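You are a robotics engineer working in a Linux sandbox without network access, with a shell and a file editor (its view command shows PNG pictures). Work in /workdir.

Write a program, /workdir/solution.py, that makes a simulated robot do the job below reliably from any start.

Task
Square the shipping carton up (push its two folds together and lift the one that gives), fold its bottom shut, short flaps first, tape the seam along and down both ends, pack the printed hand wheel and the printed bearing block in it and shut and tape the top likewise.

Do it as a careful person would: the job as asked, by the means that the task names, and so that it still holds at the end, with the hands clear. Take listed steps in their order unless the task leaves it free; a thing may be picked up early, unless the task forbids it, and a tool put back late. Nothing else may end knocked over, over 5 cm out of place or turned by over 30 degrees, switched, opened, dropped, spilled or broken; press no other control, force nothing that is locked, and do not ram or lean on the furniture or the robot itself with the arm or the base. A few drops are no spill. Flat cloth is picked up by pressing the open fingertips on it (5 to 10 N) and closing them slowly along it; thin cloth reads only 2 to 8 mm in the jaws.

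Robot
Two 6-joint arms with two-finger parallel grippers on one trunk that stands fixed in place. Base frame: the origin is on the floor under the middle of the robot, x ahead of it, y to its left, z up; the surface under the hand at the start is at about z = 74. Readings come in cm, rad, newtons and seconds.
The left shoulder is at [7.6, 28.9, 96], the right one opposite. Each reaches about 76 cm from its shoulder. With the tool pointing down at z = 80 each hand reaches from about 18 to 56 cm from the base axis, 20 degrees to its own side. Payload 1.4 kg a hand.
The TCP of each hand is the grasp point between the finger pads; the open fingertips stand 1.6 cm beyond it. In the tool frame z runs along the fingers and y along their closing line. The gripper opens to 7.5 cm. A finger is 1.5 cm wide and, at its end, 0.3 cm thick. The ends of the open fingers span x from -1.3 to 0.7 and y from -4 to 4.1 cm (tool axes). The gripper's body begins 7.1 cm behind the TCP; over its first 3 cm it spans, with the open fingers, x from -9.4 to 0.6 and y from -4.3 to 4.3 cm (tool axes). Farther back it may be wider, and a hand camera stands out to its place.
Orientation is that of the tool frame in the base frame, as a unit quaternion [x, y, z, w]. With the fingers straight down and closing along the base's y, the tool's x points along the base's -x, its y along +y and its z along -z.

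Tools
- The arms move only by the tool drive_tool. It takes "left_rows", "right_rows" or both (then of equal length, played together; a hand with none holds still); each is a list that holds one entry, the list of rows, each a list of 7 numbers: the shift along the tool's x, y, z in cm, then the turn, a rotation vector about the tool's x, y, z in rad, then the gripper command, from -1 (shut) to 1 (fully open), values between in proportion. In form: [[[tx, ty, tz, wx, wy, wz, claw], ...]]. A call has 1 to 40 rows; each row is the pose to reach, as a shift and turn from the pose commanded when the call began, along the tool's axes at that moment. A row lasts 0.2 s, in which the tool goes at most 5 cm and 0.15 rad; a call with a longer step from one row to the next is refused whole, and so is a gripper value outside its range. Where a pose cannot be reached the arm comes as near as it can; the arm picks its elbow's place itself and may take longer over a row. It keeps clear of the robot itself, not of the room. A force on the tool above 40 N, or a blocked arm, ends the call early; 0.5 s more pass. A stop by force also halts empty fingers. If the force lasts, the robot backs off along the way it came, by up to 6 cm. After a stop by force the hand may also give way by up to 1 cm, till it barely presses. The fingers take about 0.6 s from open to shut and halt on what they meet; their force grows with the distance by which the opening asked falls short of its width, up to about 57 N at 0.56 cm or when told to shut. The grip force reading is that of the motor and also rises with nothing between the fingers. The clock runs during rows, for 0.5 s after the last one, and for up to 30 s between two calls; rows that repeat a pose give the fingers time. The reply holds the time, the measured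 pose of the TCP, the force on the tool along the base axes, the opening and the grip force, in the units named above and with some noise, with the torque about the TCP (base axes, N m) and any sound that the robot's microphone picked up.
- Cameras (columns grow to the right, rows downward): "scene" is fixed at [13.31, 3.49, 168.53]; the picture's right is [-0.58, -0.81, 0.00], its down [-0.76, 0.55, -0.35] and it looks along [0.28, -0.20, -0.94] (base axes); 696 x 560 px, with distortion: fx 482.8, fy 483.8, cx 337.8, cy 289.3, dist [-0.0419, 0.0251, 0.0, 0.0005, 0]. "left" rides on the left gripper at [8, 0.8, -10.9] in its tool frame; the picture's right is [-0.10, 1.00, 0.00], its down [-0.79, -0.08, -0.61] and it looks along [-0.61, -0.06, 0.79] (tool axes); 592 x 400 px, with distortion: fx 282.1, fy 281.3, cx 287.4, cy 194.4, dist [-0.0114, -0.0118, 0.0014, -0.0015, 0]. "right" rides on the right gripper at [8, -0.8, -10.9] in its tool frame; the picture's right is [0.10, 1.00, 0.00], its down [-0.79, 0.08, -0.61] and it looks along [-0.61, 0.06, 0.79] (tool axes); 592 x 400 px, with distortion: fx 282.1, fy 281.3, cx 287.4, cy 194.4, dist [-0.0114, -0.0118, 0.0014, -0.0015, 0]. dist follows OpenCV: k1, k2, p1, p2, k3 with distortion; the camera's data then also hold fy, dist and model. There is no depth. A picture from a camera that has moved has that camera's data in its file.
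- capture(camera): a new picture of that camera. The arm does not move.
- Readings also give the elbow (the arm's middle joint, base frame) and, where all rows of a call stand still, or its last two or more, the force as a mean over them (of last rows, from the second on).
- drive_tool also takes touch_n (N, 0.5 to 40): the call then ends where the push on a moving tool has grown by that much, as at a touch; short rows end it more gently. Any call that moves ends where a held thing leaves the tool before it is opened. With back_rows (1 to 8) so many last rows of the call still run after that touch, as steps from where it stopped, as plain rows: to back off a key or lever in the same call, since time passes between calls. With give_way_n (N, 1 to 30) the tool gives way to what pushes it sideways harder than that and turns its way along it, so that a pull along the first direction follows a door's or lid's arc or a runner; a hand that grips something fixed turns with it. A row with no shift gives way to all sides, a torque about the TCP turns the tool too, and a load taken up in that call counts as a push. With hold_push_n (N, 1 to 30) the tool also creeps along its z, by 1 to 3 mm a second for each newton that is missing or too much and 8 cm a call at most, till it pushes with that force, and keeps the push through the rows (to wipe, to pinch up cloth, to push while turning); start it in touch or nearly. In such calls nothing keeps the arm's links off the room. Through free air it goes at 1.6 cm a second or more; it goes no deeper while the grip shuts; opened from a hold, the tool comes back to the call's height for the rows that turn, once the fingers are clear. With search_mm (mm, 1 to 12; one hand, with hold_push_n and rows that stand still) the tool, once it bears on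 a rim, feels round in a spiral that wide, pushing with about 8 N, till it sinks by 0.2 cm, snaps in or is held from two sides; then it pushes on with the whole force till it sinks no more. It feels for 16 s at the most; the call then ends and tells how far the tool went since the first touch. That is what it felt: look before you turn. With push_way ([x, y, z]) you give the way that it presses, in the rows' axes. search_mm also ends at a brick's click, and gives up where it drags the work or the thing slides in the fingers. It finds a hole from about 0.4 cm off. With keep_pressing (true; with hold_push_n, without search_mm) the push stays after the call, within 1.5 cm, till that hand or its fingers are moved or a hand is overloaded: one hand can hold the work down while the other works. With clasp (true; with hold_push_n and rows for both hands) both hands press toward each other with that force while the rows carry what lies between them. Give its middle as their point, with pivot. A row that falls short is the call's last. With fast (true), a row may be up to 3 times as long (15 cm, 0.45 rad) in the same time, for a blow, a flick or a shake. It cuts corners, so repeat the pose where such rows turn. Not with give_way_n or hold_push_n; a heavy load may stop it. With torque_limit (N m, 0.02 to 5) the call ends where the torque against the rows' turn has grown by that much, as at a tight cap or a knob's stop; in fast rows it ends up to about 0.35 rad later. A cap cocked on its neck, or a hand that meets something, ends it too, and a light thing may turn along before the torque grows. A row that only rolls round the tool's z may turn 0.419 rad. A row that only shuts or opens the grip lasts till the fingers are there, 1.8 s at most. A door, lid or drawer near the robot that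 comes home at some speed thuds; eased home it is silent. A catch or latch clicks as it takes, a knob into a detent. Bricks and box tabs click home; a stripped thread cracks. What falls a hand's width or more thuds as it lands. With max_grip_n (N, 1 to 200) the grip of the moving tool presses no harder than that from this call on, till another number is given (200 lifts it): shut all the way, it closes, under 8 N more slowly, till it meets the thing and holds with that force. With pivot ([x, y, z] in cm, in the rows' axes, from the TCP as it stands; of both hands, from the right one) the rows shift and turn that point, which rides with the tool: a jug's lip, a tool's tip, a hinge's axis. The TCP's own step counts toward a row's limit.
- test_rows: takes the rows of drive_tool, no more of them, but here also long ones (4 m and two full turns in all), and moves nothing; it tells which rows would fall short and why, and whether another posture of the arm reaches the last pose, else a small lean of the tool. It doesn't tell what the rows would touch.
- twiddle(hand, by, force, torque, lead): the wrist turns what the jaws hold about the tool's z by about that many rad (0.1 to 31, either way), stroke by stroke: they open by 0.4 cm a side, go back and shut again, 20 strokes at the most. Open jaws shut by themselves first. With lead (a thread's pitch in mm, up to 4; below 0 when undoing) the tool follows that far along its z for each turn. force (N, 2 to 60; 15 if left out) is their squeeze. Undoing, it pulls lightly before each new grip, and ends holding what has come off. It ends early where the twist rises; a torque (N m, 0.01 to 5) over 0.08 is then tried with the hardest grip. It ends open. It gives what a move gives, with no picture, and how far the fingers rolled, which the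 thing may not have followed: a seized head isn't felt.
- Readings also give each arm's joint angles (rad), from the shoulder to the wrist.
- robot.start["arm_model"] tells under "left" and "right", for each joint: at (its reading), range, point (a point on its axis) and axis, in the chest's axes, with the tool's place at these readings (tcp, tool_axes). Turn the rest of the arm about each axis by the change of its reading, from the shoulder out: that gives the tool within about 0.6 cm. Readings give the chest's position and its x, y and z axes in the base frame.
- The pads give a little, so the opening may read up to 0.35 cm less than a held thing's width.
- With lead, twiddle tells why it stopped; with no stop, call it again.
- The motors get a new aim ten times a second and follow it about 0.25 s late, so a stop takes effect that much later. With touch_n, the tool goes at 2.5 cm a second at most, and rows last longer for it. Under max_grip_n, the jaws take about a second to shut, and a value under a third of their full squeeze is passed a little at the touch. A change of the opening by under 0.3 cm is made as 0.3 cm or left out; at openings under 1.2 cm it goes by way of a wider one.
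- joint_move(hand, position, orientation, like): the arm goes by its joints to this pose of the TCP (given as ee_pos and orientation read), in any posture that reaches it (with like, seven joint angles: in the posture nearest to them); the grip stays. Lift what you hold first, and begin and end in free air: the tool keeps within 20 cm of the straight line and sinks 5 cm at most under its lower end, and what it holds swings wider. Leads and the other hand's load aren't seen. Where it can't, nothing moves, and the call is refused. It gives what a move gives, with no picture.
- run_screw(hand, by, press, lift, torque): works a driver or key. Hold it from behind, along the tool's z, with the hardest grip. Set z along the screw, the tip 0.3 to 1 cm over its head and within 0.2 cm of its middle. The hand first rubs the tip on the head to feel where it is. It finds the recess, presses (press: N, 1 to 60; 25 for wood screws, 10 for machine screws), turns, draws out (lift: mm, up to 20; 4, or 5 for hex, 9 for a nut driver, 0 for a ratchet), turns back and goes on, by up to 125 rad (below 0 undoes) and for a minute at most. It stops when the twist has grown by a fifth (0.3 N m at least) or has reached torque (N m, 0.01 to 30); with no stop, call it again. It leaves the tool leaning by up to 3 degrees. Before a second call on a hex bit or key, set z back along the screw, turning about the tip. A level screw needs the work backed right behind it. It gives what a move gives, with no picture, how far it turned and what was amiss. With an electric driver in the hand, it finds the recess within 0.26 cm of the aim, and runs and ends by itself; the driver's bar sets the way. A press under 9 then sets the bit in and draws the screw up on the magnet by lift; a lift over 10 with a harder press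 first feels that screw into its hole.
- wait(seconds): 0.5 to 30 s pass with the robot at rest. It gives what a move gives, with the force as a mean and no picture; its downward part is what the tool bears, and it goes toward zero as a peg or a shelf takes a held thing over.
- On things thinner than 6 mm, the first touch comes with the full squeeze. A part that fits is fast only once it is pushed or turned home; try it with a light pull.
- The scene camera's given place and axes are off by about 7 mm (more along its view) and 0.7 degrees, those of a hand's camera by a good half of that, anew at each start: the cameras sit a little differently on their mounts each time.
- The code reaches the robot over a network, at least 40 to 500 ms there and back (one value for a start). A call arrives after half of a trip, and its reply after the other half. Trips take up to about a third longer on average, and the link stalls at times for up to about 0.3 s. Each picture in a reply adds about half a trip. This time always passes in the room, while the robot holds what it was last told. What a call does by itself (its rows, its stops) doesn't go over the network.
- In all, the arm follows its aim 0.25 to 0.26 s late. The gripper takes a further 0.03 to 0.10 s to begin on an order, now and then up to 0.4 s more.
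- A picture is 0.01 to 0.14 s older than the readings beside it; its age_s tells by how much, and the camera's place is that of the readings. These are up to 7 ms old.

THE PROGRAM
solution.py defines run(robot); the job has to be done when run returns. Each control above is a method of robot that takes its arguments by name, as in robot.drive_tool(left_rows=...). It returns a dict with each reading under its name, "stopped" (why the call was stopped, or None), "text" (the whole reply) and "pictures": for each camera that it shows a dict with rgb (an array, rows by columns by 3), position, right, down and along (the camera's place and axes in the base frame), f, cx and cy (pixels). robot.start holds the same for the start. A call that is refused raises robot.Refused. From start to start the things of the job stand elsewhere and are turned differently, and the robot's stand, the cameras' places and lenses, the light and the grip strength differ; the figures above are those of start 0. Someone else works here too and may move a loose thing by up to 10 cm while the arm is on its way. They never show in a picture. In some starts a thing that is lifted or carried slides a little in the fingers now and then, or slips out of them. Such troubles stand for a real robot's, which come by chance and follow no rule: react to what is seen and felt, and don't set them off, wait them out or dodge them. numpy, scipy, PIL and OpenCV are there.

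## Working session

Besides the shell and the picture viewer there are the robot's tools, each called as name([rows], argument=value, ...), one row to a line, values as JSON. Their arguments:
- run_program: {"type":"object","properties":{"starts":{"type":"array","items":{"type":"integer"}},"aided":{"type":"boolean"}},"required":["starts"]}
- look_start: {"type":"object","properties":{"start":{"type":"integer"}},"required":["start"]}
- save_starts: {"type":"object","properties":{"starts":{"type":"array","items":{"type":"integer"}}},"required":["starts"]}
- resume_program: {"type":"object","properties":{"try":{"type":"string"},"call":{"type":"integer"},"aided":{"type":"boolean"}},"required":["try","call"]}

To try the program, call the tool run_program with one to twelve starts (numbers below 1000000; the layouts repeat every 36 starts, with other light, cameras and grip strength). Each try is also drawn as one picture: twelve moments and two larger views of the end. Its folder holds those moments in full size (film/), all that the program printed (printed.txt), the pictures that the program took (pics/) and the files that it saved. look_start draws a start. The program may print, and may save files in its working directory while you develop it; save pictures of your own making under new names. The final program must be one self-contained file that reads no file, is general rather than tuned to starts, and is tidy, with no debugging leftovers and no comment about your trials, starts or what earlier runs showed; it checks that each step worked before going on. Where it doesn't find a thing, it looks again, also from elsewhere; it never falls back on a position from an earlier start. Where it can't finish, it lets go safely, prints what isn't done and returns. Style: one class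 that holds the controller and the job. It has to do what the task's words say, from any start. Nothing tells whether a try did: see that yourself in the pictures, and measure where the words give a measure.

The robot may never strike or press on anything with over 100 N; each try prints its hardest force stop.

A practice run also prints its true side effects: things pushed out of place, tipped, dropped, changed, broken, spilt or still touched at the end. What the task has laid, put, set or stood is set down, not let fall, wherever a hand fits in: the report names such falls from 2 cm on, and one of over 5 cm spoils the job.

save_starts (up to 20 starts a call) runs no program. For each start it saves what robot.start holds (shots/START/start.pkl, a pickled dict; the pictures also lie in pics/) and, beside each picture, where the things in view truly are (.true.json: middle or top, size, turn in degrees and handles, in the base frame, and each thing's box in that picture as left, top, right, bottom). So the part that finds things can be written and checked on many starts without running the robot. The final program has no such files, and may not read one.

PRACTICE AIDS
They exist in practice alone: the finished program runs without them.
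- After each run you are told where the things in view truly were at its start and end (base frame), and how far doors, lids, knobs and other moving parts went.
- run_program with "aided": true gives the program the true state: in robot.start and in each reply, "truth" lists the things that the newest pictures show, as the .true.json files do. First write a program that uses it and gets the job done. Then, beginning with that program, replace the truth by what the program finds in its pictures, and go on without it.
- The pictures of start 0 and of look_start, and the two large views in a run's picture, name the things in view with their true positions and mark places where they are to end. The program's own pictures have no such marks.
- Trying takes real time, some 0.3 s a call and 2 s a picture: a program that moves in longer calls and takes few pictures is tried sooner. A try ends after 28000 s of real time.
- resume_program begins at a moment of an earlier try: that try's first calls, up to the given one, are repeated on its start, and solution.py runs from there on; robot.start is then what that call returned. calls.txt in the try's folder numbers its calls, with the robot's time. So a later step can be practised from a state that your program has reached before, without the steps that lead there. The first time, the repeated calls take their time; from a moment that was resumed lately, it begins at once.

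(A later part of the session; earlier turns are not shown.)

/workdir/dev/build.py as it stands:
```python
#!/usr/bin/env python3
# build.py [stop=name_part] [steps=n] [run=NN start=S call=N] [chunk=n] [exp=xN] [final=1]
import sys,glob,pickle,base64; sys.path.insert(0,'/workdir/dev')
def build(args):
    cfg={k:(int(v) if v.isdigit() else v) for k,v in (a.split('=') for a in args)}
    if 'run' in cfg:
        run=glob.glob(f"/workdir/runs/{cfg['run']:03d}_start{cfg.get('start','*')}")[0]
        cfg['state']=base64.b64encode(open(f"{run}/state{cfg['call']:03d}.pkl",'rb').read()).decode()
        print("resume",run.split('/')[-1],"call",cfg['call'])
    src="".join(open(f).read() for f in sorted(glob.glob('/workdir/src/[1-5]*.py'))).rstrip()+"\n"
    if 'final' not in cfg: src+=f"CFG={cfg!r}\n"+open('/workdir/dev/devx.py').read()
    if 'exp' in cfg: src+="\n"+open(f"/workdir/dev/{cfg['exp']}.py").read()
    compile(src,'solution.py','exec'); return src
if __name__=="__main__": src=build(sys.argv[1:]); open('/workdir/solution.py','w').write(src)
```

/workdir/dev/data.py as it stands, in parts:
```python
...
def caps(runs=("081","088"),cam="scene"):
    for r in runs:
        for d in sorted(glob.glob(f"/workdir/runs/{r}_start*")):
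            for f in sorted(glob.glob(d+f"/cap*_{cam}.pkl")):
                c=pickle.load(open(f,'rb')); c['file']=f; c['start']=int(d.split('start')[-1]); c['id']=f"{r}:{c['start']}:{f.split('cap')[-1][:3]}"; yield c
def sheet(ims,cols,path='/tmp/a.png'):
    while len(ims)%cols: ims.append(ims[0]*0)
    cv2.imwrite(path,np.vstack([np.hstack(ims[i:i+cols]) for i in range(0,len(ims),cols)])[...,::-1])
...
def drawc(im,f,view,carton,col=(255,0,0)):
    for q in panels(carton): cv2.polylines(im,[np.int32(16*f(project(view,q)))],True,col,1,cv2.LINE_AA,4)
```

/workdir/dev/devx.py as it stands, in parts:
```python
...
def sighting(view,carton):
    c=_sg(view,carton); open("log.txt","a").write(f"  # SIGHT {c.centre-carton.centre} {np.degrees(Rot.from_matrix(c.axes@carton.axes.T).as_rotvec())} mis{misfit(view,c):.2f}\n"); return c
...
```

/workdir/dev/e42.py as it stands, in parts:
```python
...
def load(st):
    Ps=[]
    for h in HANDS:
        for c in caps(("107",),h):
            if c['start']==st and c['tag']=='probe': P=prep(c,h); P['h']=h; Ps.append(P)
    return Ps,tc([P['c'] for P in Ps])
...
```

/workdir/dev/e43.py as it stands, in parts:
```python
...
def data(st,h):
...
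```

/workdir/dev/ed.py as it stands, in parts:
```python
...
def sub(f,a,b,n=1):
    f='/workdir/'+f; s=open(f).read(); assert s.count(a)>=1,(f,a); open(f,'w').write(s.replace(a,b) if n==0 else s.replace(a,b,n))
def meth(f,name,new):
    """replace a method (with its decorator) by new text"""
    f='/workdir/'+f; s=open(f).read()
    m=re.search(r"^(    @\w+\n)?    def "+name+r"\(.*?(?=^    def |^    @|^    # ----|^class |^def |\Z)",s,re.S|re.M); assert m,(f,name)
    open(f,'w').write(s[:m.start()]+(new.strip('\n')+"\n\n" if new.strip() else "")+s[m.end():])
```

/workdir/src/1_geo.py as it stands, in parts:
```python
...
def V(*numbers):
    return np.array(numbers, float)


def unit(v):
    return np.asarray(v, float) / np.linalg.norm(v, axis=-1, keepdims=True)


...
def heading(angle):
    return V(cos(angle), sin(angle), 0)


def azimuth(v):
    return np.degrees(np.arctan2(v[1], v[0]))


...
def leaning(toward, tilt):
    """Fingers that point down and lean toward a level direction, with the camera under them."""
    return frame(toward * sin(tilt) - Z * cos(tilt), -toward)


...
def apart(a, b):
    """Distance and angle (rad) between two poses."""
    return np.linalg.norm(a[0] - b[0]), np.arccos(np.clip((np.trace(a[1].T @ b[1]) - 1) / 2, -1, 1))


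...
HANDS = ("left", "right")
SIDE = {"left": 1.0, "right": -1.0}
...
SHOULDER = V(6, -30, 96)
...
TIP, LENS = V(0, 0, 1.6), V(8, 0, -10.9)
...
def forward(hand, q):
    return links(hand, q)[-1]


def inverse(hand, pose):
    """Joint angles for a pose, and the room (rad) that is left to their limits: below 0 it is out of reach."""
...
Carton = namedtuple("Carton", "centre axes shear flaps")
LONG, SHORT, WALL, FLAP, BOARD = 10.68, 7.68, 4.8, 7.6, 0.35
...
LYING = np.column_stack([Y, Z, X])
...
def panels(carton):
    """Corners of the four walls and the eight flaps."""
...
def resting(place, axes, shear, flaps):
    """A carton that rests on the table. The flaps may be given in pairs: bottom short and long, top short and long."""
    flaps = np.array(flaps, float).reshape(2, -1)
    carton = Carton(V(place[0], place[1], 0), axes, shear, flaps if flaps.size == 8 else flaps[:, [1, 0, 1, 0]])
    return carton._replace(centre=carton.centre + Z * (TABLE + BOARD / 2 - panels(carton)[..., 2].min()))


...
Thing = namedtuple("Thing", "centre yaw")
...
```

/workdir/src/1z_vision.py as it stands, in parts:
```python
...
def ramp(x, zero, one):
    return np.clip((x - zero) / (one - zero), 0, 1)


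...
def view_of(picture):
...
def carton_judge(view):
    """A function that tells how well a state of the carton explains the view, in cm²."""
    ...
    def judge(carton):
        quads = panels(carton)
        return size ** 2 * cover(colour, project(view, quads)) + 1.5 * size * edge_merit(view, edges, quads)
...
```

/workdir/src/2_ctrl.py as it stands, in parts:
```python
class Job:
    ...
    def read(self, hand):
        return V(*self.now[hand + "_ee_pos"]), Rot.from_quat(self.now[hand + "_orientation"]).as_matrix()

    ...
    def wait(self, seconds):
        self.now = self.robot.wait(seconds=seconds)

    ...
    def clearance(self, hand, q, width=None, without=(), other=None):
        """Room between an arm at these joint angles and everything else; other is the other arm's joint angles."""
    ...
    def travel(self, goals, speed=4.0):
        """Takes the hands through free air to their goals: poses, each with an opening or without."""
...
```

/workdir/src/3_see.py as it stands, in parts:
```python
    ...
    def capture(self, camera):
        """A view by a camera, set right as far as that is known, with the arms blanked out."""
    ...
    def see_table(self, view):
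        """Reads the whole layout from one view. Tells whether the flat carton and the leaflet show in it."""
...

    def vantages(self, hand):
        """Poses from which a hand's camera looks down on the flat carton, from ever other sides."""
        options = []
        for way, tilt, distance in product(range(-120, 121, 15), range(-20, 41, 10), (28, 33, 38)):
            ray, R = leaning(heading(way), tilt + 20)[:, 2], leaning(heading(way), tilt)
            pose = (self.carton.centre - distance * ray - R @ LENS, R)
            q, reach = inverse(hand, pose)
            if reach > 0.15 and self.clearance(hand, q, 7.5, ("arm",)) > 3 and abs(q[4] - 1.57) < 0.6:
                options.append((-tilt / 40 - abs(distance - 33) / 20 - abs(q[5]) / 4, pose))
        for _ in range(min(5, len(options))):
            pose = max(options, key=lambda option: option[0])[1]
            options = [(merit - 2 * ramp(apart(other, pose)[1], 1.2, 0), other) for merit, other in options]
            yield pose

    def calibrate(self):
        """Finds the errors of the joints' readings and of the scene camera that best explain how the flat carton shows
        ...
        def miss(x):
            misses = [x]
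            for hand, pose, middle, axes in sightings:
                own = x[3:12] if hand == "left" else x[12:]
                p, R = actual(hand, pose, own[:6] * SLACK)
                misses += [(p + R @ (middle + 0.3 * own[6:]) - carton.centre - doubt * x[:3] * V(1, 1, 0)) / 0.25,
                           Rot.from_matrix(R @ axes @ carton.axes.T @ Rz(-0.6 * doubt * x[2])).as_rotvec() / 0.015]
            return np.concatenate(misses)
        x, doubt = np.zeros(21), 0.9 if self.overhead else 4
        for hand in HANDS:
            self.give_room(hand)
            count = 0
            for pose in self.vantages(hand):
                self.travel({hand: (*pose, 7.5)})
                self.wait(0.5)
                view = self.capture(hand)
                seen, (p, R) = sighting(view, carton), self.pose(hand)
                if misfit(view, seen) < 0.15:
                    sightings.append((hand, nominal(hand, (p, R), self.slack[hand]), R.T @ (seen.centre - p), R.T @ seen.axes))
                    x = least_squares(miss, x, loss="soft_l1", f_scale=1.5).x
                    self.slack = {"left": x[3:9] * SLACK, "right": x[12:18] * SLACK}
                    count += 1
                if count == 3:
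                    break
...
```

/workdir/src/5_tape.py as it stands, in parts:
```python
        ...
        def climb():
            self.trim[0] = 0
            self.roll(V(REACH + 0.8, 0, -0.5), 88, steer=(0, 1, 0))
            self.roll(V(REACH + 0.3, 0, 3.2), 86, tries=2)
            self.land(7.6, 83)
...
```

```bash
cd /workdir; cat > dev/e47.py <<'E'
exec(open('/workdir/dev/e42.py').read().split('\nif __name__')[0])
def calviews(st,run="108"):
    out=[]
    for h in HANDS:
        for c in caps((run,),h):
            if c['start']==st and c['carton'] and c['k']==0:
                v=view_of(c['pic']); r,ra=c['read'][h]; p,R=forward(h,c['q'][h]); v=v._replace(eye=p+R@ra.T@(v.eye-r),axes=R@ra.T@v.axes)
                out.append((h,c,v))
    return out
if __name__=="__main__":
    ims=[]
    for st in (113,126,127):
        for h,c,v in calviews(st)[:6]:
            t=Carton(*c['carton']); judge=carton_judge(v); t0=time.time(); a=sighting(v,t); t1=time.time()
            def moved(x): return t._replace(centre=t.centre+x[:3],axes=Rot.from_rotvec(np.radians(x[3:])).as_matrix()@t.axes)
            x=np.r_[a.centre-t.centre,np.degrees(Rot.from_matrix(a.axes@t.axes.T).as_rotvec())]; y=x
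            for k in range(3): m,y=climb(lambda x:judge(moved(x)),y,(.5,.5,.5,2,2,1),30,48)
            print(st,h,f"{judge(a):.0f} {m:.0f}",x,y,f"{t1-t0:.1f}s")
            im=c['pic']['rgb'].copy(); drawc(im,lambda u:u,v,moved(y)); ims.append(cv2.resize(im,(296,200),interpolation=cv2.INTER_AREA))
    sheet(ims,6)
E
OMP_NUM_THREADS=1 python3 dev/e47.py | sed 's/  */ /g; s/\[ /[/g; s/\. / /g'
```

```text
113 left 310 311 [0.4 -0.9 2 -3.7 1.5 7 ] [0.3 -0.9 2 -3.7 1.5 6.9] 1.8s
113 left 175 175 [-0 0.4 0.7 0.4 0.9 -0.2] [-0 0.4 0.8 0.3 0.9 -0.2] 1.8s
113 left 604 605 [0.6 -0.1 0.6 0.9 0.2 0.3] [0.6 -0.1 0.6 1 0.2 0.4] 2.0s
113 right 738 739 [1.6 0.6 0.6 0.1 -5.3 -0.4] [1.7 0.7 0.5 0.4 -4.8 -0.3] 1.9s
113 right 717 717 [0.9 -0.2 0.8 2.8 -1.9 0.6] [0.9 -0.2 0.8 2.9 -1.9 0.5] 2.1s
113 right 970 970 [1.3 -0.2 -0 0 1.3 0.7] [1.3 -0.2 -0 -0 1.3 0.7] 2.0s
126 left 385 385 [1.7 -1.6 1.2 -0.9 -2.7 0 ] [1.7 -1.6 1.2 -0.8 -2.7 0.1] 1.7s
126 left 618 618 [0.9 -0.2 -0.1 -0.3 0.3 -0.1] [0.9 -0.2 -0.1 -0.3 0.3 -0 ] 1.7s
126 left 308 310 [1.2 -0.1 0.4 0.5 -0.3 0.1] [1.3 -0.2 0.4 0.5 0.8 -0.8] 1.8s
126 right 602 602 [2.2 0.7 1.6 2 -6.9 2.5] [2.2 0.6 1.6 1.9 -6.9 2.5] 2.0s
126 right 607 607 [2.2 -0.9 1.8 -3.6 1.6 0.2] [2.2 -0.9 1.8 -3.5 1.7 0.1] 2.1s
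126 right 815 815 [0.7 -0.1 0.8 0.6 -2.5 -0.7] [0.7 -0 0.8 0.5 -2.5 -0.7] 2.0s
127 left 232 232 [-1.3 -1.9 3 -3.8 -2.5 0.2] [-1.2 -2.2 3 -3.3 -2.6 0.8] 1.8s
127 left 218 218 [-1 0.5 0.4 0.7 0.9 -0 ] [-1 0.5 0.4 0.7 1 -0.1] 1.8s
127 left 451 451 [-0.1 -0.1 0.7 0.3 -0.1 0.1] [-0.1 -0.1 0.7 0.3 -0.2 0.1] 1.9s
127 right 697 697 [-0 0.5 1.5 3 -0.2 -3.5] [-0 0.5 1.5 2.8 -0.1 -3.6] 1.9s
127 right 844 844 [-0.8 0.3 1 -1.2 -2.8 -0.8] [-0.8 0.3 1 -1.2 -2.8 -0.8] 2.6s
127 right 694 695 [-0.9 0.6 0.3 -0.8 -0.9 0 ] [-1.2 0.7 0.3 -0.9 -2 -0.7] 2.2s
```

View /tmp/a.png

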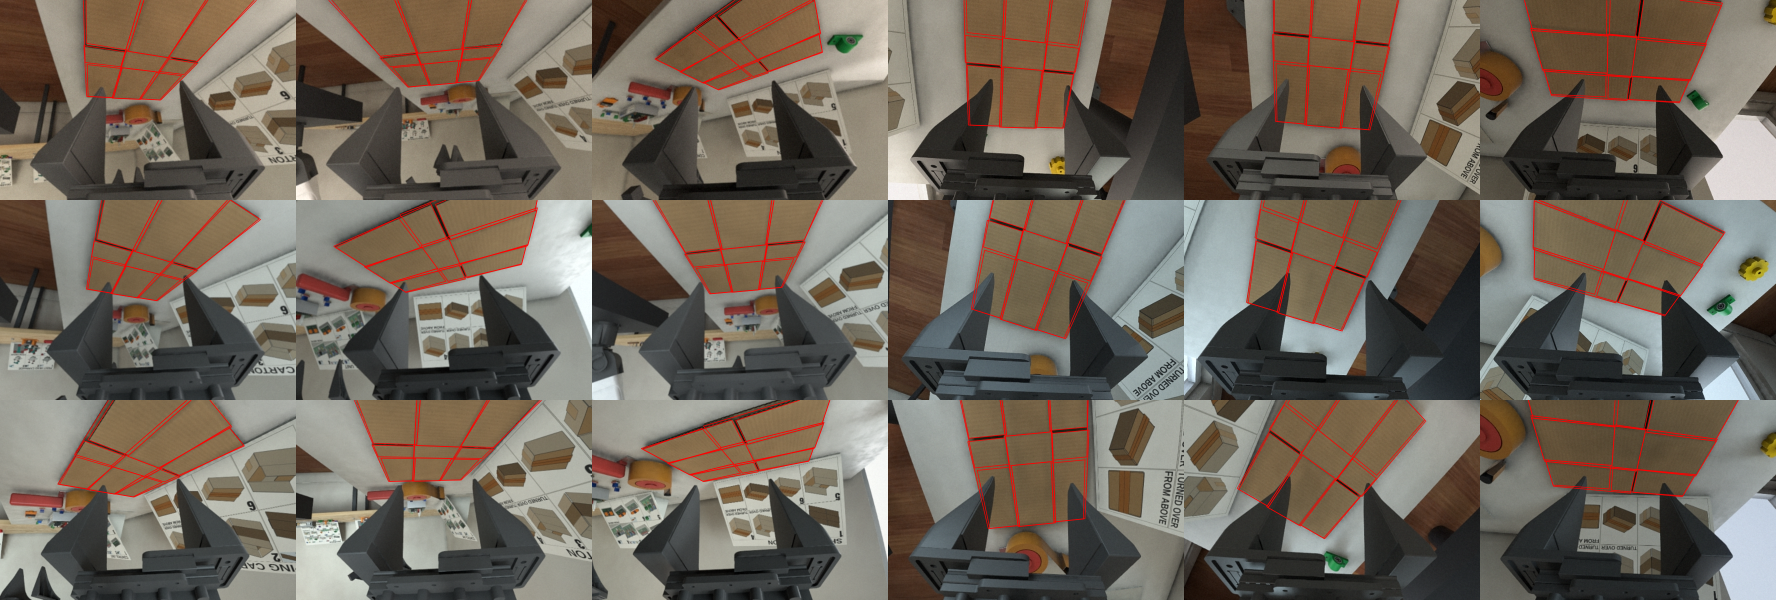

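```bash
cd /workdir; cat > /tmp/ed2.py <<'E'
exec(open('/workdir/dev/ed.py').read())
S='src/3_see.py'
meth(S,'vantages','''    def vantages(self, hand):
        """Poses from which a hand's camera sees the flat carton's whole outline, from ever other sides."""
        options = []
        for way, tilt, distance in product(range(-120, 121, 15), range(-20, 31, 10), (34, 39, 44)):
            ray, R = leaning(heading(way), tilt + 28)[:, 2], leaning(heading(way), tilt)
            eye = self.carton.centre - distance * ray
            q, reach = inverse(hand, (eye - R @ LENS, R))
            if reach > 0.1 and self.clearance(hand, q, 0, ("arm",)) > 3 and abs(q[4] - 1.57) < 0.6:
                cut = ramp(unit(panels(self.carton) - eye) @ R[:, 0], -0.07, 0.1).max()
                options.append((-tilt / 30 - distance / 30 - abs(q[5]) / 4 - 2 * cut, (eye - R @ LENS, R)))
        for _ in range(min(5, len(options))):
            pose = max(options, key=lambda option: option[0])[1]
            options = [(merit - 2 * ramp(apart(other, pose)[1], 1, 0), other) for merit, other in options]
            yield pose
''')
sub(S,"self.travel({hand: (*pose, 7.5)})\n                self.wait(0.5)\n                view = self.capture(hand)","self.travel({hand: (*pose, 0)})\n                self.wait(0.5)\n                view = self.capture(hand)")
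sub(S,"- carton.centre - doubt * x[:3] * V(1, 1, 0)) / 0.25","- carton.centre - V(*doubt * x[:2], BOARD)) / 0.25")
E
python3 /tmp/ed2.py; cat > dev/e48.py <<'E'
exec(open('/workdir/dev/data.py').read())
np.set_printoptions(precision=1,suppress=True,linewidth=200)
class R_: Refused=Exception
for st in (113,118,127):
    R_.start=pickle.load(open(f'shots/{st}/start.pkl','rb')); j=Job(R_); j.see_table(view_of(R_.start['pictures']['scene'])) or print('no')
    if not j.carton: j.carton=resting((53,-23),LYING,2,(0,0,0,0)); j.leaflet=Thing(V(75,-25,74),0)
    for h in HANDS:
        for p,R in list(j.vantages(h))[:4]:
            eye=p+R@LENS; print(st,h,p,"az %.0f tilt %.0f d %.0f"%(azimuth(-R[:,0]),np.degrees(np.arcsin(R[2,0]))*-1,np.linalg.norm(eye-j.carton.centre)),"cut %.2f"%(unit(panels(j.carton)-eye)@R[:,0]).max(),inverse(h,(p,R))[0])
E
python3 dev/e48.py
```

```text
no
113 left [ 33.  -17.6  89.7] az -15 tilt 30 d 39 cut -0.12 [1.1 1.  0.7 1.1 2.  0.8]
113 left [46.5  1.1 92.3] az -75 tilt 30 d 44 cut -0.09 [ 0.6  0.7  1.2  0.9  1.2 -0.7]
113 left [35.4 -5.4 92.3] az -45 tilt 30 d 44 cut -0.07 [0.9 0.4 1.6 0.6 1.6 0.1]
113 left [ 33.  -17.6  89.7] az -15 tilt 30 d 39 cut -0.12 [1.1 1.  0.7 1.1 2.  0.8]
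113 right [ 45.  -23.   93.6] az 0 tilt -0 d 34 cut -0.10 [0.2 0.7 1.1 1.4 1.6 0.2]
113 right [ 53.2 -22.1  95.1] az -105 tilt -20 d 34 cut 0.09 [-0.   0.7  1.1  1.3  1.2  1.8]
113 right [ 40.5 -44.6  92.3] az 60 tilt 30 d 44 cut -0.07 [-0.5  0.4  1.6  1.2  1.  -1.6]
113 right [ 53.5 -23.8  95.1] az 120 tilt -20 d 34 cut 0.12 [ 0.3  0.7  1.1  1.3  1.9 -1.8]
118 left [ 33.  -16.6  89.7] az -15 tilt 30 d 39 cut -0.13 [1.1 0.9 0.8 1.  2.  0.8]
118 left [46.6  2.1 92.3] az -75 tilt 30 d 44 cut -0.09 [ 0.5  0.6  1.2  0.9  1.2 -0.7]
118 left [35.4 -4.4 92.3] az -45 tilt 30 d 44 cut -0.07 [0.9 0.4 1.6 0.6 1.6 0.1]
118 left [ 33.  -16.6  89.7] az -15 tilt 30 d 39 cut -0.13 [1.1 0.9 0.8 1.  2.  0.8]
118 right [ 45.1 -22.   93.6] az 0 tilt -0 d 34 cut -0.10 [0.2 0.7 1.1 1.4 1.6 0.2]
118 right [ 53.3 -21.1  95.1] az -105 tilt -20 d 34 cut 0.09 [-0.   0.7  1.1  1.3  1.2  1.8]
118 right [ 40.6 -43.6  92.3] az 60 tilt 30 d 44 cut -0.07 [-0.5  0.4  1.6  1.1  1.  -1.5]
118 right [ 53.5 -22.8  95.1] az 120 tilt -20 d 34 cut 0.12 [ 0.4  0.7  1.   1.3  1.9 -1.8]
127 left [34.5 -6.8 92.3] az -45 tilt 30 d 44 cut -0.07 [0.9 0.5 1.5 0.6 1.6 0.1]
127 left [45.7 -0.4 92.3] az -75 tilt 30 d 44 cut -0.09 [ 0.6  0.7  1.2  0.9  1.2 -0.6]
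127 left [ 28.  -18.   92.3] az -15 tilt 30 d 44 cut -0.18 [1.2 0.9 0.8 1.2 2.  0.9]
127 left [45.7 -0.4 92.3] az -75 tilt 30 d 44 cut -0.09 [ 0.6  0.7  1.2  0.9  1.2 -0.6]
127 right [ 44.1 -24.5  93.6] az 0 tilt -0 d 34 cut -0.10 [0.1 0.6 1.2 1.3 1.6 0.1]
127 right [ 52.4 -23.6  95.1] az -105 tilt -20 d 34 cut 0.09 [-0.1  0.7  1.2  1.3  1.2  1.8]
127 right [ 39.6 -46.1  92.3] az 60 tilt 30 d 44 cut -0.07 [-0.6  0.4  1.6  1.2  1.  -1.6]
127 right [ 52.6 -25.3  95.1] az 120 tilt -20 d 34 cut 0.12 [ 0.3  0.6  1.2  1.2  1.9 -1.8]
```

```bash
cd /workdir; cat > /tmp/ed3.py <<'E'
exec(open('/workdir/dev/ed.py').read())
S='src/3_see.py'
meth(S,'vantages','''    def vantages(self, hand):
        """Poses from which a hand's camera sees the flat carton's whole outline, from one side after another."""
        for aside in (0, 35, -35, 18, -18):
            toward, options = heading(azimuth(self.carton.centre - SHOULDER * V(1, -SIDE[hand], 1)) + aside), []
            for tilt, distance, ahead in product(range(0, 41, 5), (34, 38, 42, 46), (25, 30)):
                eye, R = self.carton.centre - distance * leaning(toward, tilt + ahead)[:, 2], leaning(toward, tilt)
                q, reach = inverse(hand, (eye - R @ LENS, R))
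                if reach > 0.1 and self.clearance(hand, q, 0, ("arm",)) > 3:
                    cut = ramp(unit(panels(self.carton) - eye) @ R[:, 0], -0.1, 0.1).max()
                    options.append((tilt + ahead + distance + 80 * cut, (eye - R @ LENS, R)))
            if options:
                yield min(options, key=lambda option: option[0])[1]
''')
E
python3 /tmp/ed3.py; python3 dev/e48.py; python3 dev/build.py exp=x5 steps=1
```

```text
no
113 left [35.9 -3.7 94.3] az -48 tilt 25 d 46 cut -0.10 [ 0.8  0.5  1.4  0.8  1.6 -0. ]
113 left [ 33.  -18.2  88. ] az -13 tilt 30 d 38 cut -0.16 [1.1 1.  0.7 1.1 2.  0.8]
113 left [50.3  0.8 90. ] az -83 tilt 30 d 42 cut -0.14 [ 0.5  0.9  0.9  1.   1.2 -0.9]
113 left [ 32.3 -10.8  96.5] az -30 tilt 20 d 46 cut -0.12 [1.  0.8 0.8 1.2 1.7 0.5]
113 right [ 42.1 -24.6  96.5] az 8 tilt -0 d 38 cut -0.11 [0.1 0.5 1.2 1.4 1.6 0. ]
113 right [ 35.6 -39.5  96.5] az 43 tilt 20 d 46 cut -0.09 [-0.4  0.1  1.8  1.1  1.3 -1.1]
113 right [ 35.3 -14.2 100.3] az -27 tilt 10 d 46 cut -0.11 [0.5 0.2 1.4 1.4 1.7 0.9]
113 right [ 35.3 -31.8 100.3] az 26 tilt 10 d 46 cut -0.11 [-0.   0.1  1.6  1.3  1.5 -0.5]
118 left [35.7 -2.8 94.3] az -48 tilt 25 d 46 cut -0.10 [ 0.8  0.4  1.5  0.8  1.6 -0. ]
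118 left [ 33.  -17.4  88. ] az -13 tilt 30 d 38 cut -0.17 [1.1 1.  0.8 1.  2.  0.8]
118 left [49.8  3.6 94.3] az -83 tilt 25 d 46 cut -0.15 [ 0.5  0.9  0.6  1.3  1.2 -0.9]
118 left [ 32.2 -10.   96.5] az -30 tilt 20 d 46 cut -0.13 [1.  0.7 0.9 1.2 1.7 0.5]
118 right [ 42.2 -23.8  96.5] az 10 tilt -0 d 38 cut -0.10 [ 0.2  0.6  1.2  1.4  1.6 -0. ]
118 right [ 34.7 -40.1  94.3] az 45 tilt 25 d 46 cut -0.12 [-0.4  0.   1.9  1.   1.2 -1.2]
118 right [ 35.1 -13.5 100.3] az -25 tilt 10 d 46 cut -0.11 [0.5 0.2 1.4 1.4 1.7 0.9]
118 right [ 35.5 -31.2 100.3] az 28 tilt 10 d 46 cut -0.10 [-0.   0.1  1.6  1.3  1.5 -0.5]
127 left [35.4 -4.8 94.3] az -50 tilt 25 d 46 cut -0.10 [ 0.9  0.5  1.4  0.8  1.6 -0. ]
127 left [ 28.9 -18.4  90. ] az -15 tilt 30 d 42 cut -0.20 [1.2 0.9 0.8 1.1 2.  0.9]
127 left [49.9 -0.6 90. ] az -85 tilt 30 d 42 cut -0.14 [ 0.5  0.9  0.8  1.1  1.2 -0.9]
127 left [ 31.7 -11.9  96.5] az -32 tilt 20 d 46 cut -0.12 [1.  0.8 0.7 1.3 1.7 0.5]
127 right [ 41.2 -25.8  96.5] az 7 tilt -0 d 38 cut -0.12 [ 0.1  0.5  1.3  1.4  1.6 -0. ]
127 right [ 34.2 -40.5  96.5] az 42 tilt 20 d 46 cut -0.09 [-0.4  0.   1.8  1.1  1.3 -1.1]
127 right [ 34.7 -15.1 100.3] az -28 tilt 10 d 46 cut -0.10 [0.4 0.2 1.5 1.3 1.7 0.9]
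127 right [ 36.3 -31.8 102. ] az 25 tilt 5 d 46 cut -0.10 [-0.   0.2  1.4  1.4  1.5 -0.4]
```

```bash
cd /workdir; ls; wc -l src/*.py solution.py; cat dev/x5.py; ls runs | tail -20
```

```text
__pycache__
dev
log.txt
pics
runs
shots
solution.py
src
start0
   280 src/1_geo.py
   281 src/1z_vision.py
   256 src/2_ctrl.py
   231 src/3_see.py
   581 src/4_steps.py
   350 src/5_tape.py
  2119 solution.py
  4098 total
class Dev5(Dev):
    def survey(s):
        super().survey(); s.see_carton()
CFG["cls"]="Dev5"
106_start113
106_start114
106_start115
106_start116
106_start118
106_start124
106_start125
106_start126
106_start127
106_start128
107_start113
107_start116
107_start118
107_start126
107_start127
108_start113
108_start116
108_start118
108_start126
108_start127
```

```bash
cd /workdir; cat src/3_see.py
```

```text
    # ---------------------------------------------------------------- seeing

    def capture(self, camera):
        """A view by a camera, set right as far as that is known, with the arms blanked out."""
        self.now = {**self.now, **self.robot.capture(camera=camera)}
        view = view_of(self.now["pictures"][camera])
        if camera == "scene":
            view = view._replace(lens=view.lens + self.lens_error)
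            view = against(view, self.backdrop) if self.backdrop else view
        else:
            (read, read_axes), (place, axes) = self.read(camera), self.pose(camera)
            view = view._replace(eye=place + axes @ read_axes.T @ (view.eye - read), axes=axes @ read_axes.T @ view.axes)
        for hand in set(HANDS) - {camera}:
            middles, radii = arm_balls(hand, self.joints(hand), self.width[hand], self.load[hand])
            for pixel, distance, radius in zip(project(view, middles), depth(view, middles), radii + 1):
                if distance > radius and np.abs(pixel).max() < 3000:
                    cv2.circle(view.open, tuple(np.int32(pixel)), int(radius * view.lens[0] / distance), 0, -1)
        return view

    def sight(self, hand, q, targets):
        """Room between an arm and the scene camera's lines of sight to the targets."""
        middles, radii = arm_balls(hand, q, self.width[hand], self.load[hand])
        offset = middles - self.eye
        along = np.maximum(offset @ unit(targets - self.eye).T, 0)
        return (np.sqrt(np.maximum((offset ** 2).sum(-1)[..., None] - along ** 2, 0)).min(-1) - radii).min(-1)

    def look(self, targets):
        """Takes the arms out of the scene camera's view of the targets and gives that view."""
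        goals = {}
        for hand in HANDS:
            now = self.joints(hand)
            if self.sight(hand, now, targets) > 1.5:
                continue
            poses = [(V(6, 30 * SIDE[hand], height) + reach * heading(SIDE[hand] * swing),
                      Rz(SIDE[hand] * swing) @ leaning(X, tilt))
                     for swing, reach, height, tilt in product(range(-15, 106, 15), (24, 32, 42), (86, 98), (0, 30))]
            poses = [pose for pose in poses if inverse(hand, pose)[1] > 0.1]
            q = np.array([inverse(hand, pose)[0] for pose in poses])
            merit = (np.minimum(self.sight(hand, q, targets), 4) + 10 * np.minimum(self.clearance(hand, q, without=("arm",)) - 4, 0)
                     - np.abs(q - now).max(1) - 0.3 * np.abs(q - now).sum(1))
            if np.abs(q - now).max(1)[np.argmax(merit)] > 0.1:
                goals[hand] = poses[np.argmax(merit)]
        if goals:
            self.travel(goals)
        return self.capture("scene")

    def views(self, targets, count=4):
        """One view of the targets after another: by the scene camera, then by the hands' cameras, each time from the
        place that shows best what they haven't shown yet."""
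        if self.overhead:
            yield self.look(targets)
        options, wanted = [], np.ones(len(targets))
        for hand, swing, reach, height, tilt in product(HANDS, range(-75, 76, 15), range(20, 50, 6), (96, 102), (0, 12, 25)):
            p, R = V(6, 30 * SIDE[hand], height) + reach * heading(swing), leaning(heading(swing), tilt)
            q, room = inverse(hand, (p, R))
            if room > 0.05 and self.clearance(hand, q, 7.5, ("arm",)) > 2:
                rays = unit(targets - p - R @ LENS)
                ahead, aside = np.degrees(np.arcsin(rays @ R[:, :2] * (-1, 1))).T
                shown = ramp(np.abs(ahead - 28), 25, 15) * ramp(np.abs(aside), 40, 25)
                options.append((shown * rays[:, 2] ** 2, hand, (p, R, 7.5)))
        for _ in range(min(count, len(options))):
            shown, hand, pose = options.pop(np.argmax([option[0] @ wanted for option in options]))
            wanted *= 1 - 0.9 * shown
            options = [(merit * (0.5 if apart(other, pose)[0] < 8 else 1), by, other) for merit, by, other in options]
            self.give_room(hand)
            self.travel({hand: pose})
            self.wait(0.5)
            yield self.capture(hand)
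            if self.overhead:
                yield self.capture("scene")

    def survey(self):
        """Finds the table's edges and the things on it, and sets the arms and the scene camera right."""
        self.carton, self.things, self.backdrop, self.edge = None, {}, None, 18
        table = V(*product((28, 45, 62), range(-62, 26, 12), [TABLE]))
        for view in self.views(table):
            if self.see_table(view):
                break
        else:
            raise Trouble("the carton or the leaflet is not to be seen")
        self.calibrate()
        if self.overhead:
            if not self.see_table(self.look(table)):
                self.see_carton()
            self.backdrop = blanked(self.capture("scene"), self.carton, 6)
        self.find_missing()
        self.gun_home = self.things["gun"]
        self.plan_stands()

    def see_table(self, view):
        """Reads the whole layout from one view. Tells whether the flat carton and the leaflet show in it."""
        share, place, yaw = spot(view, "flat carton", (25, -50), (68, 20), range(-90, 90, 10))
        if share < 0.6:
            return False
        judge = carton_judge(view)
        carton = max((fit_carton(judge, resting(place, Rz(yaw + flip) @ LYING, 2, (0, 0, 0, 0)), 0.4) for flip in (0, 180)),
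                     key=lambda fit: fit[0])[1]
        share, place, yaw = spot(blanked(view, carton), "leaflet", (carton.centre[0] + 8, -50), (95, 20), range(-16, 17, 8))
        if share < 0.3:
            return False
        self.carton, self.seen, self.leaflet = carton, carton, Thing(place - X, yaw - 2)
        self.things = {name: thing for name in SIZE if (thing := self.locate(view, name))}
        places = np.array([thing.centre for thing in self.things.values()] + [carton.centre + V(-9, 12, 0)])
        edge, side = table_edges(view)
        self.edge, self.side = min(edge, places[:, 0].min() - 2), max(side, places[:, 1].max() + 2)
        return True

    def vantages(self, hand):
        """Poses from which a hand's camera sees the flat carton's whole outline, from one side after another."""
        for aside in (0, 35, -35, 18, -18):
            toward, options = heading(azimuth(self.carton.centre - SHOULDER * V(1, -SIDE[hand], 1)) + aside), []
            for tilt, distance, ahead in product(range(0, 41, 5), (34, 38, 42, 46), (25, 30)):
                eye, R = self.carton.centre - distance * leaning(toward, tilt + ahead)[:, 2], leaning(toward, tilt)
                q, reach = inverse(hand, (eye - R @ LENS, R))
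                if reach > 0.1 and self.clearance(hand, q, 0, ("arm",)) > 3:
                    cut = ramp(unit(panels(self.carton) - eye) @ R[:, 0], -0.1, 0.1).max()
                    options.append((tilt + ahead + distance + 80 * cut, (eye - R @ LENS, R)))
            if options:
                yield min(options, key=lambda option: option[0])[1]

    def calibrate(self):
        """Finds the errors of the joints' readings and of the scene camera that best explain how the flat carton shows
        to the hands' cameras."""
        carton, sightings = self.carton, []

        def miss(x):
            misses = [x]
            for hand, pose, middle, axes in sightings:
                own = x[3:12] if hand == "left" else x[12:]
                p, R = actual(hand, pose, own[:6] * SLACK)
                misses += [(p + R @ (middle + 0.3 * own[6:]) - carton.centre - V(*doubt * x[:2], BOARD)) / 0.25,
                           Rot.from_matrix(R @ axes @ carton.axes.T @ Rz(-0.6 * doubt * x[2])).as_rotvec() / 0.015]
            return np.concatenate(misses)
        x, doubt = np.zeros(21), 0.9 if self.overhead else 4
        for hand in HANDS:
            self.give_room(hand)
            count = 0
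            for pose in self.vantages(hand):
                self.travel({hand: (*pose, 0)})
                self.wait(0.5)
                view = self.capture(hand)
                seen, (p, R) = sighting(view, carton), self.pose(hand)
                if misfit(view, seen) < 0.15:
                    sightings.append((hand, nominal(hand, (p, R), self.slack[hand]), R.T @ (seen.centre - p), R.T @ seen.axes))
                    x = least_squares(miss, x, loss="soft_l1", f_scale=1.5).x
                    self.slack = {"left": x[3:9] * SLACK, "right": x[12:18] * SLACK}
                    count += 1
                if count == 3:
                    break
            if not count:
                raise Trouble("the " + hand + " hand's camera does not see the carton")
        self.carton = self.seen = resting(carton.centre + doubt * x[:3], Rz(0.6 * doubt * x[2]) @ carton.axes, carton.shear, carton.flaps)
        view = self.capture("scene")
        self.lens_error[2:] += project(view, carton.centre) - project(view, self.carton.centre)

    def locate(self, view, name, near=None, least=0.5):
        """A part or the gun as it shows in a view, anywhere on the table or near a place; or None."""
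        low, high = ((16, -80 if name == "gun" else -50), (82, 36)) if near is None else (near - 12, near + 12)
        share, place, yaw = spot(view, name, low, high, YAWS[name])
        return Thing(place + SIZE[name][2] / 2 * Z, yaw) if share > least and place[0] > self.edge - 2 else None

    def find(self, name):
        """Looks for a loose thing all over the table. A part may be in the carton."""
        areas = [V(*product((28, 45, 62), range(-64, -15, 12) if name == "gun" else range(-22, 27, 12), [TABLE]))]
        fits_in = name in PARTS and self.top_is_up()
        if fits_in:
            areas.insert(0, self.carton.centre + V(*product((-4, 4), (-4, 4), [-3])))
        found = (self.locate(view, name, least=0.35 if fits_in else 0.5) for view in chain(*map(self.views, areas)))
        thing = next(filter(None, found), None)
        if thing and fits_in and box_distance(thing.centre + Z, carton_box(self.carton)) < 0:
            self.packed.add(name)
        elif thing:
            self.things[name] = thing
            self.packed.discard(name)
        elif name not in self.packed:
            raise Trouble("the " + name + " is not to be seen")

    def find_missing(self):
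        for name in sorted(set(SIZE) - set(self.things) - self.packed):
            self.find(name)

    def see_close(self, hand, name):
        """Looks at a thing with the hand that is about to take it."""
        known = self.things.pop(name)
        thing = self.locate(self.capture(hand), name, known.centre, 0.15 if name == "gun" else 0.3)
        if thing is None:
            raise Trouble("the " + name + " is gone")
        turned = wrap(thing.yaw - known.yaw, 360 if name == "gun" else 180) * (name != "wheel")
        shift = thing.centre - known.centre
        off = np.linalg.norm(shift + (Rz(known.yaw + turned) - Rz(known.yaw)) @ GUN_GRIP * (name == "gun"))
        if off > 2.5 or abs(turned) > 20:
            self.things[name], self.seen_close = thing, name
            raise Trouble("the " + name + " was moved")
        trust = np.interp(max(off, abs(turned) / 7), (1.2, 2.5), (0.35, 0.8))
        self.things[name] = Thing(known.centre + trust * shift, known.yaw + trust * turned)
        return self.things[name]

    def see_carton(self):
        """Sees how the carton lies now, starting from how it should, and where the other things are. Gives the view."""
        for view in self.views(np.vstack([panels(self.carton), panels(self.seen)]).reshape(-1, 3)):
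            judge = carton_judge(view)
            folded = standing(self.carton) and self.seen.flaps[int(self.top_is_up()), ::2].min() > 40
            bends = range(42, 97, 6) if folded else range(-30, 121, 6)
            merit, carton = fit_carton(judge, self.carton, 1.3, bends)
            for limit, guesses in ((0.08, lambda: [fit_carton(judge, self.carton, 4)[1], self.seen]),
                                   (0.2, lambda: tumbled(view, judge, self.seen))):
                for guess in guesses() if misfit(view, carton) > limit else []:
                    merit, carton = max((merit + 10, carton), fit_carton(judge, guess, 2, bends), key=lambda fit: fit[0])
                    merit = judge(carton)
            if misfit(view, carton) < 0.25 and sample(view.open, project(view, panels(carton))).mean() > 0.6:
                self.carton = self.seen = carton
                self.jammed = self.jammed and carton.flaps[int(self.top_is_up()), 1::2].min() < 15
                if self.rolled:
                    self.taped, self.rolled = self.taped + bool(not standing(carton) or tape_shows(view, carton)), False
                for name in set(self.things) - {self.seen_close}:
                    thing = self.things[name]
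                    self.things[name] = self.locate(blanked(view, carton), name, thing.centre, 0.62) or thing
                self.seen_close = None
                return view
        raise Trouble("the carton is not to be seen")

    def check_carton(self):
        """Makes sure that the carton was not moved while the hands came to it."""
        if not self.overhead:
            return
        judge = carton_judge(self.capture("scene"))
        merit, carton = fit_carton(judge, self.carton, 4)
        if merit > judge(self.carton) + 45 and apart(carton, self.carton)[0] > 2:
            self.carton = carton
            raise Trouble("the carton was moved")
```

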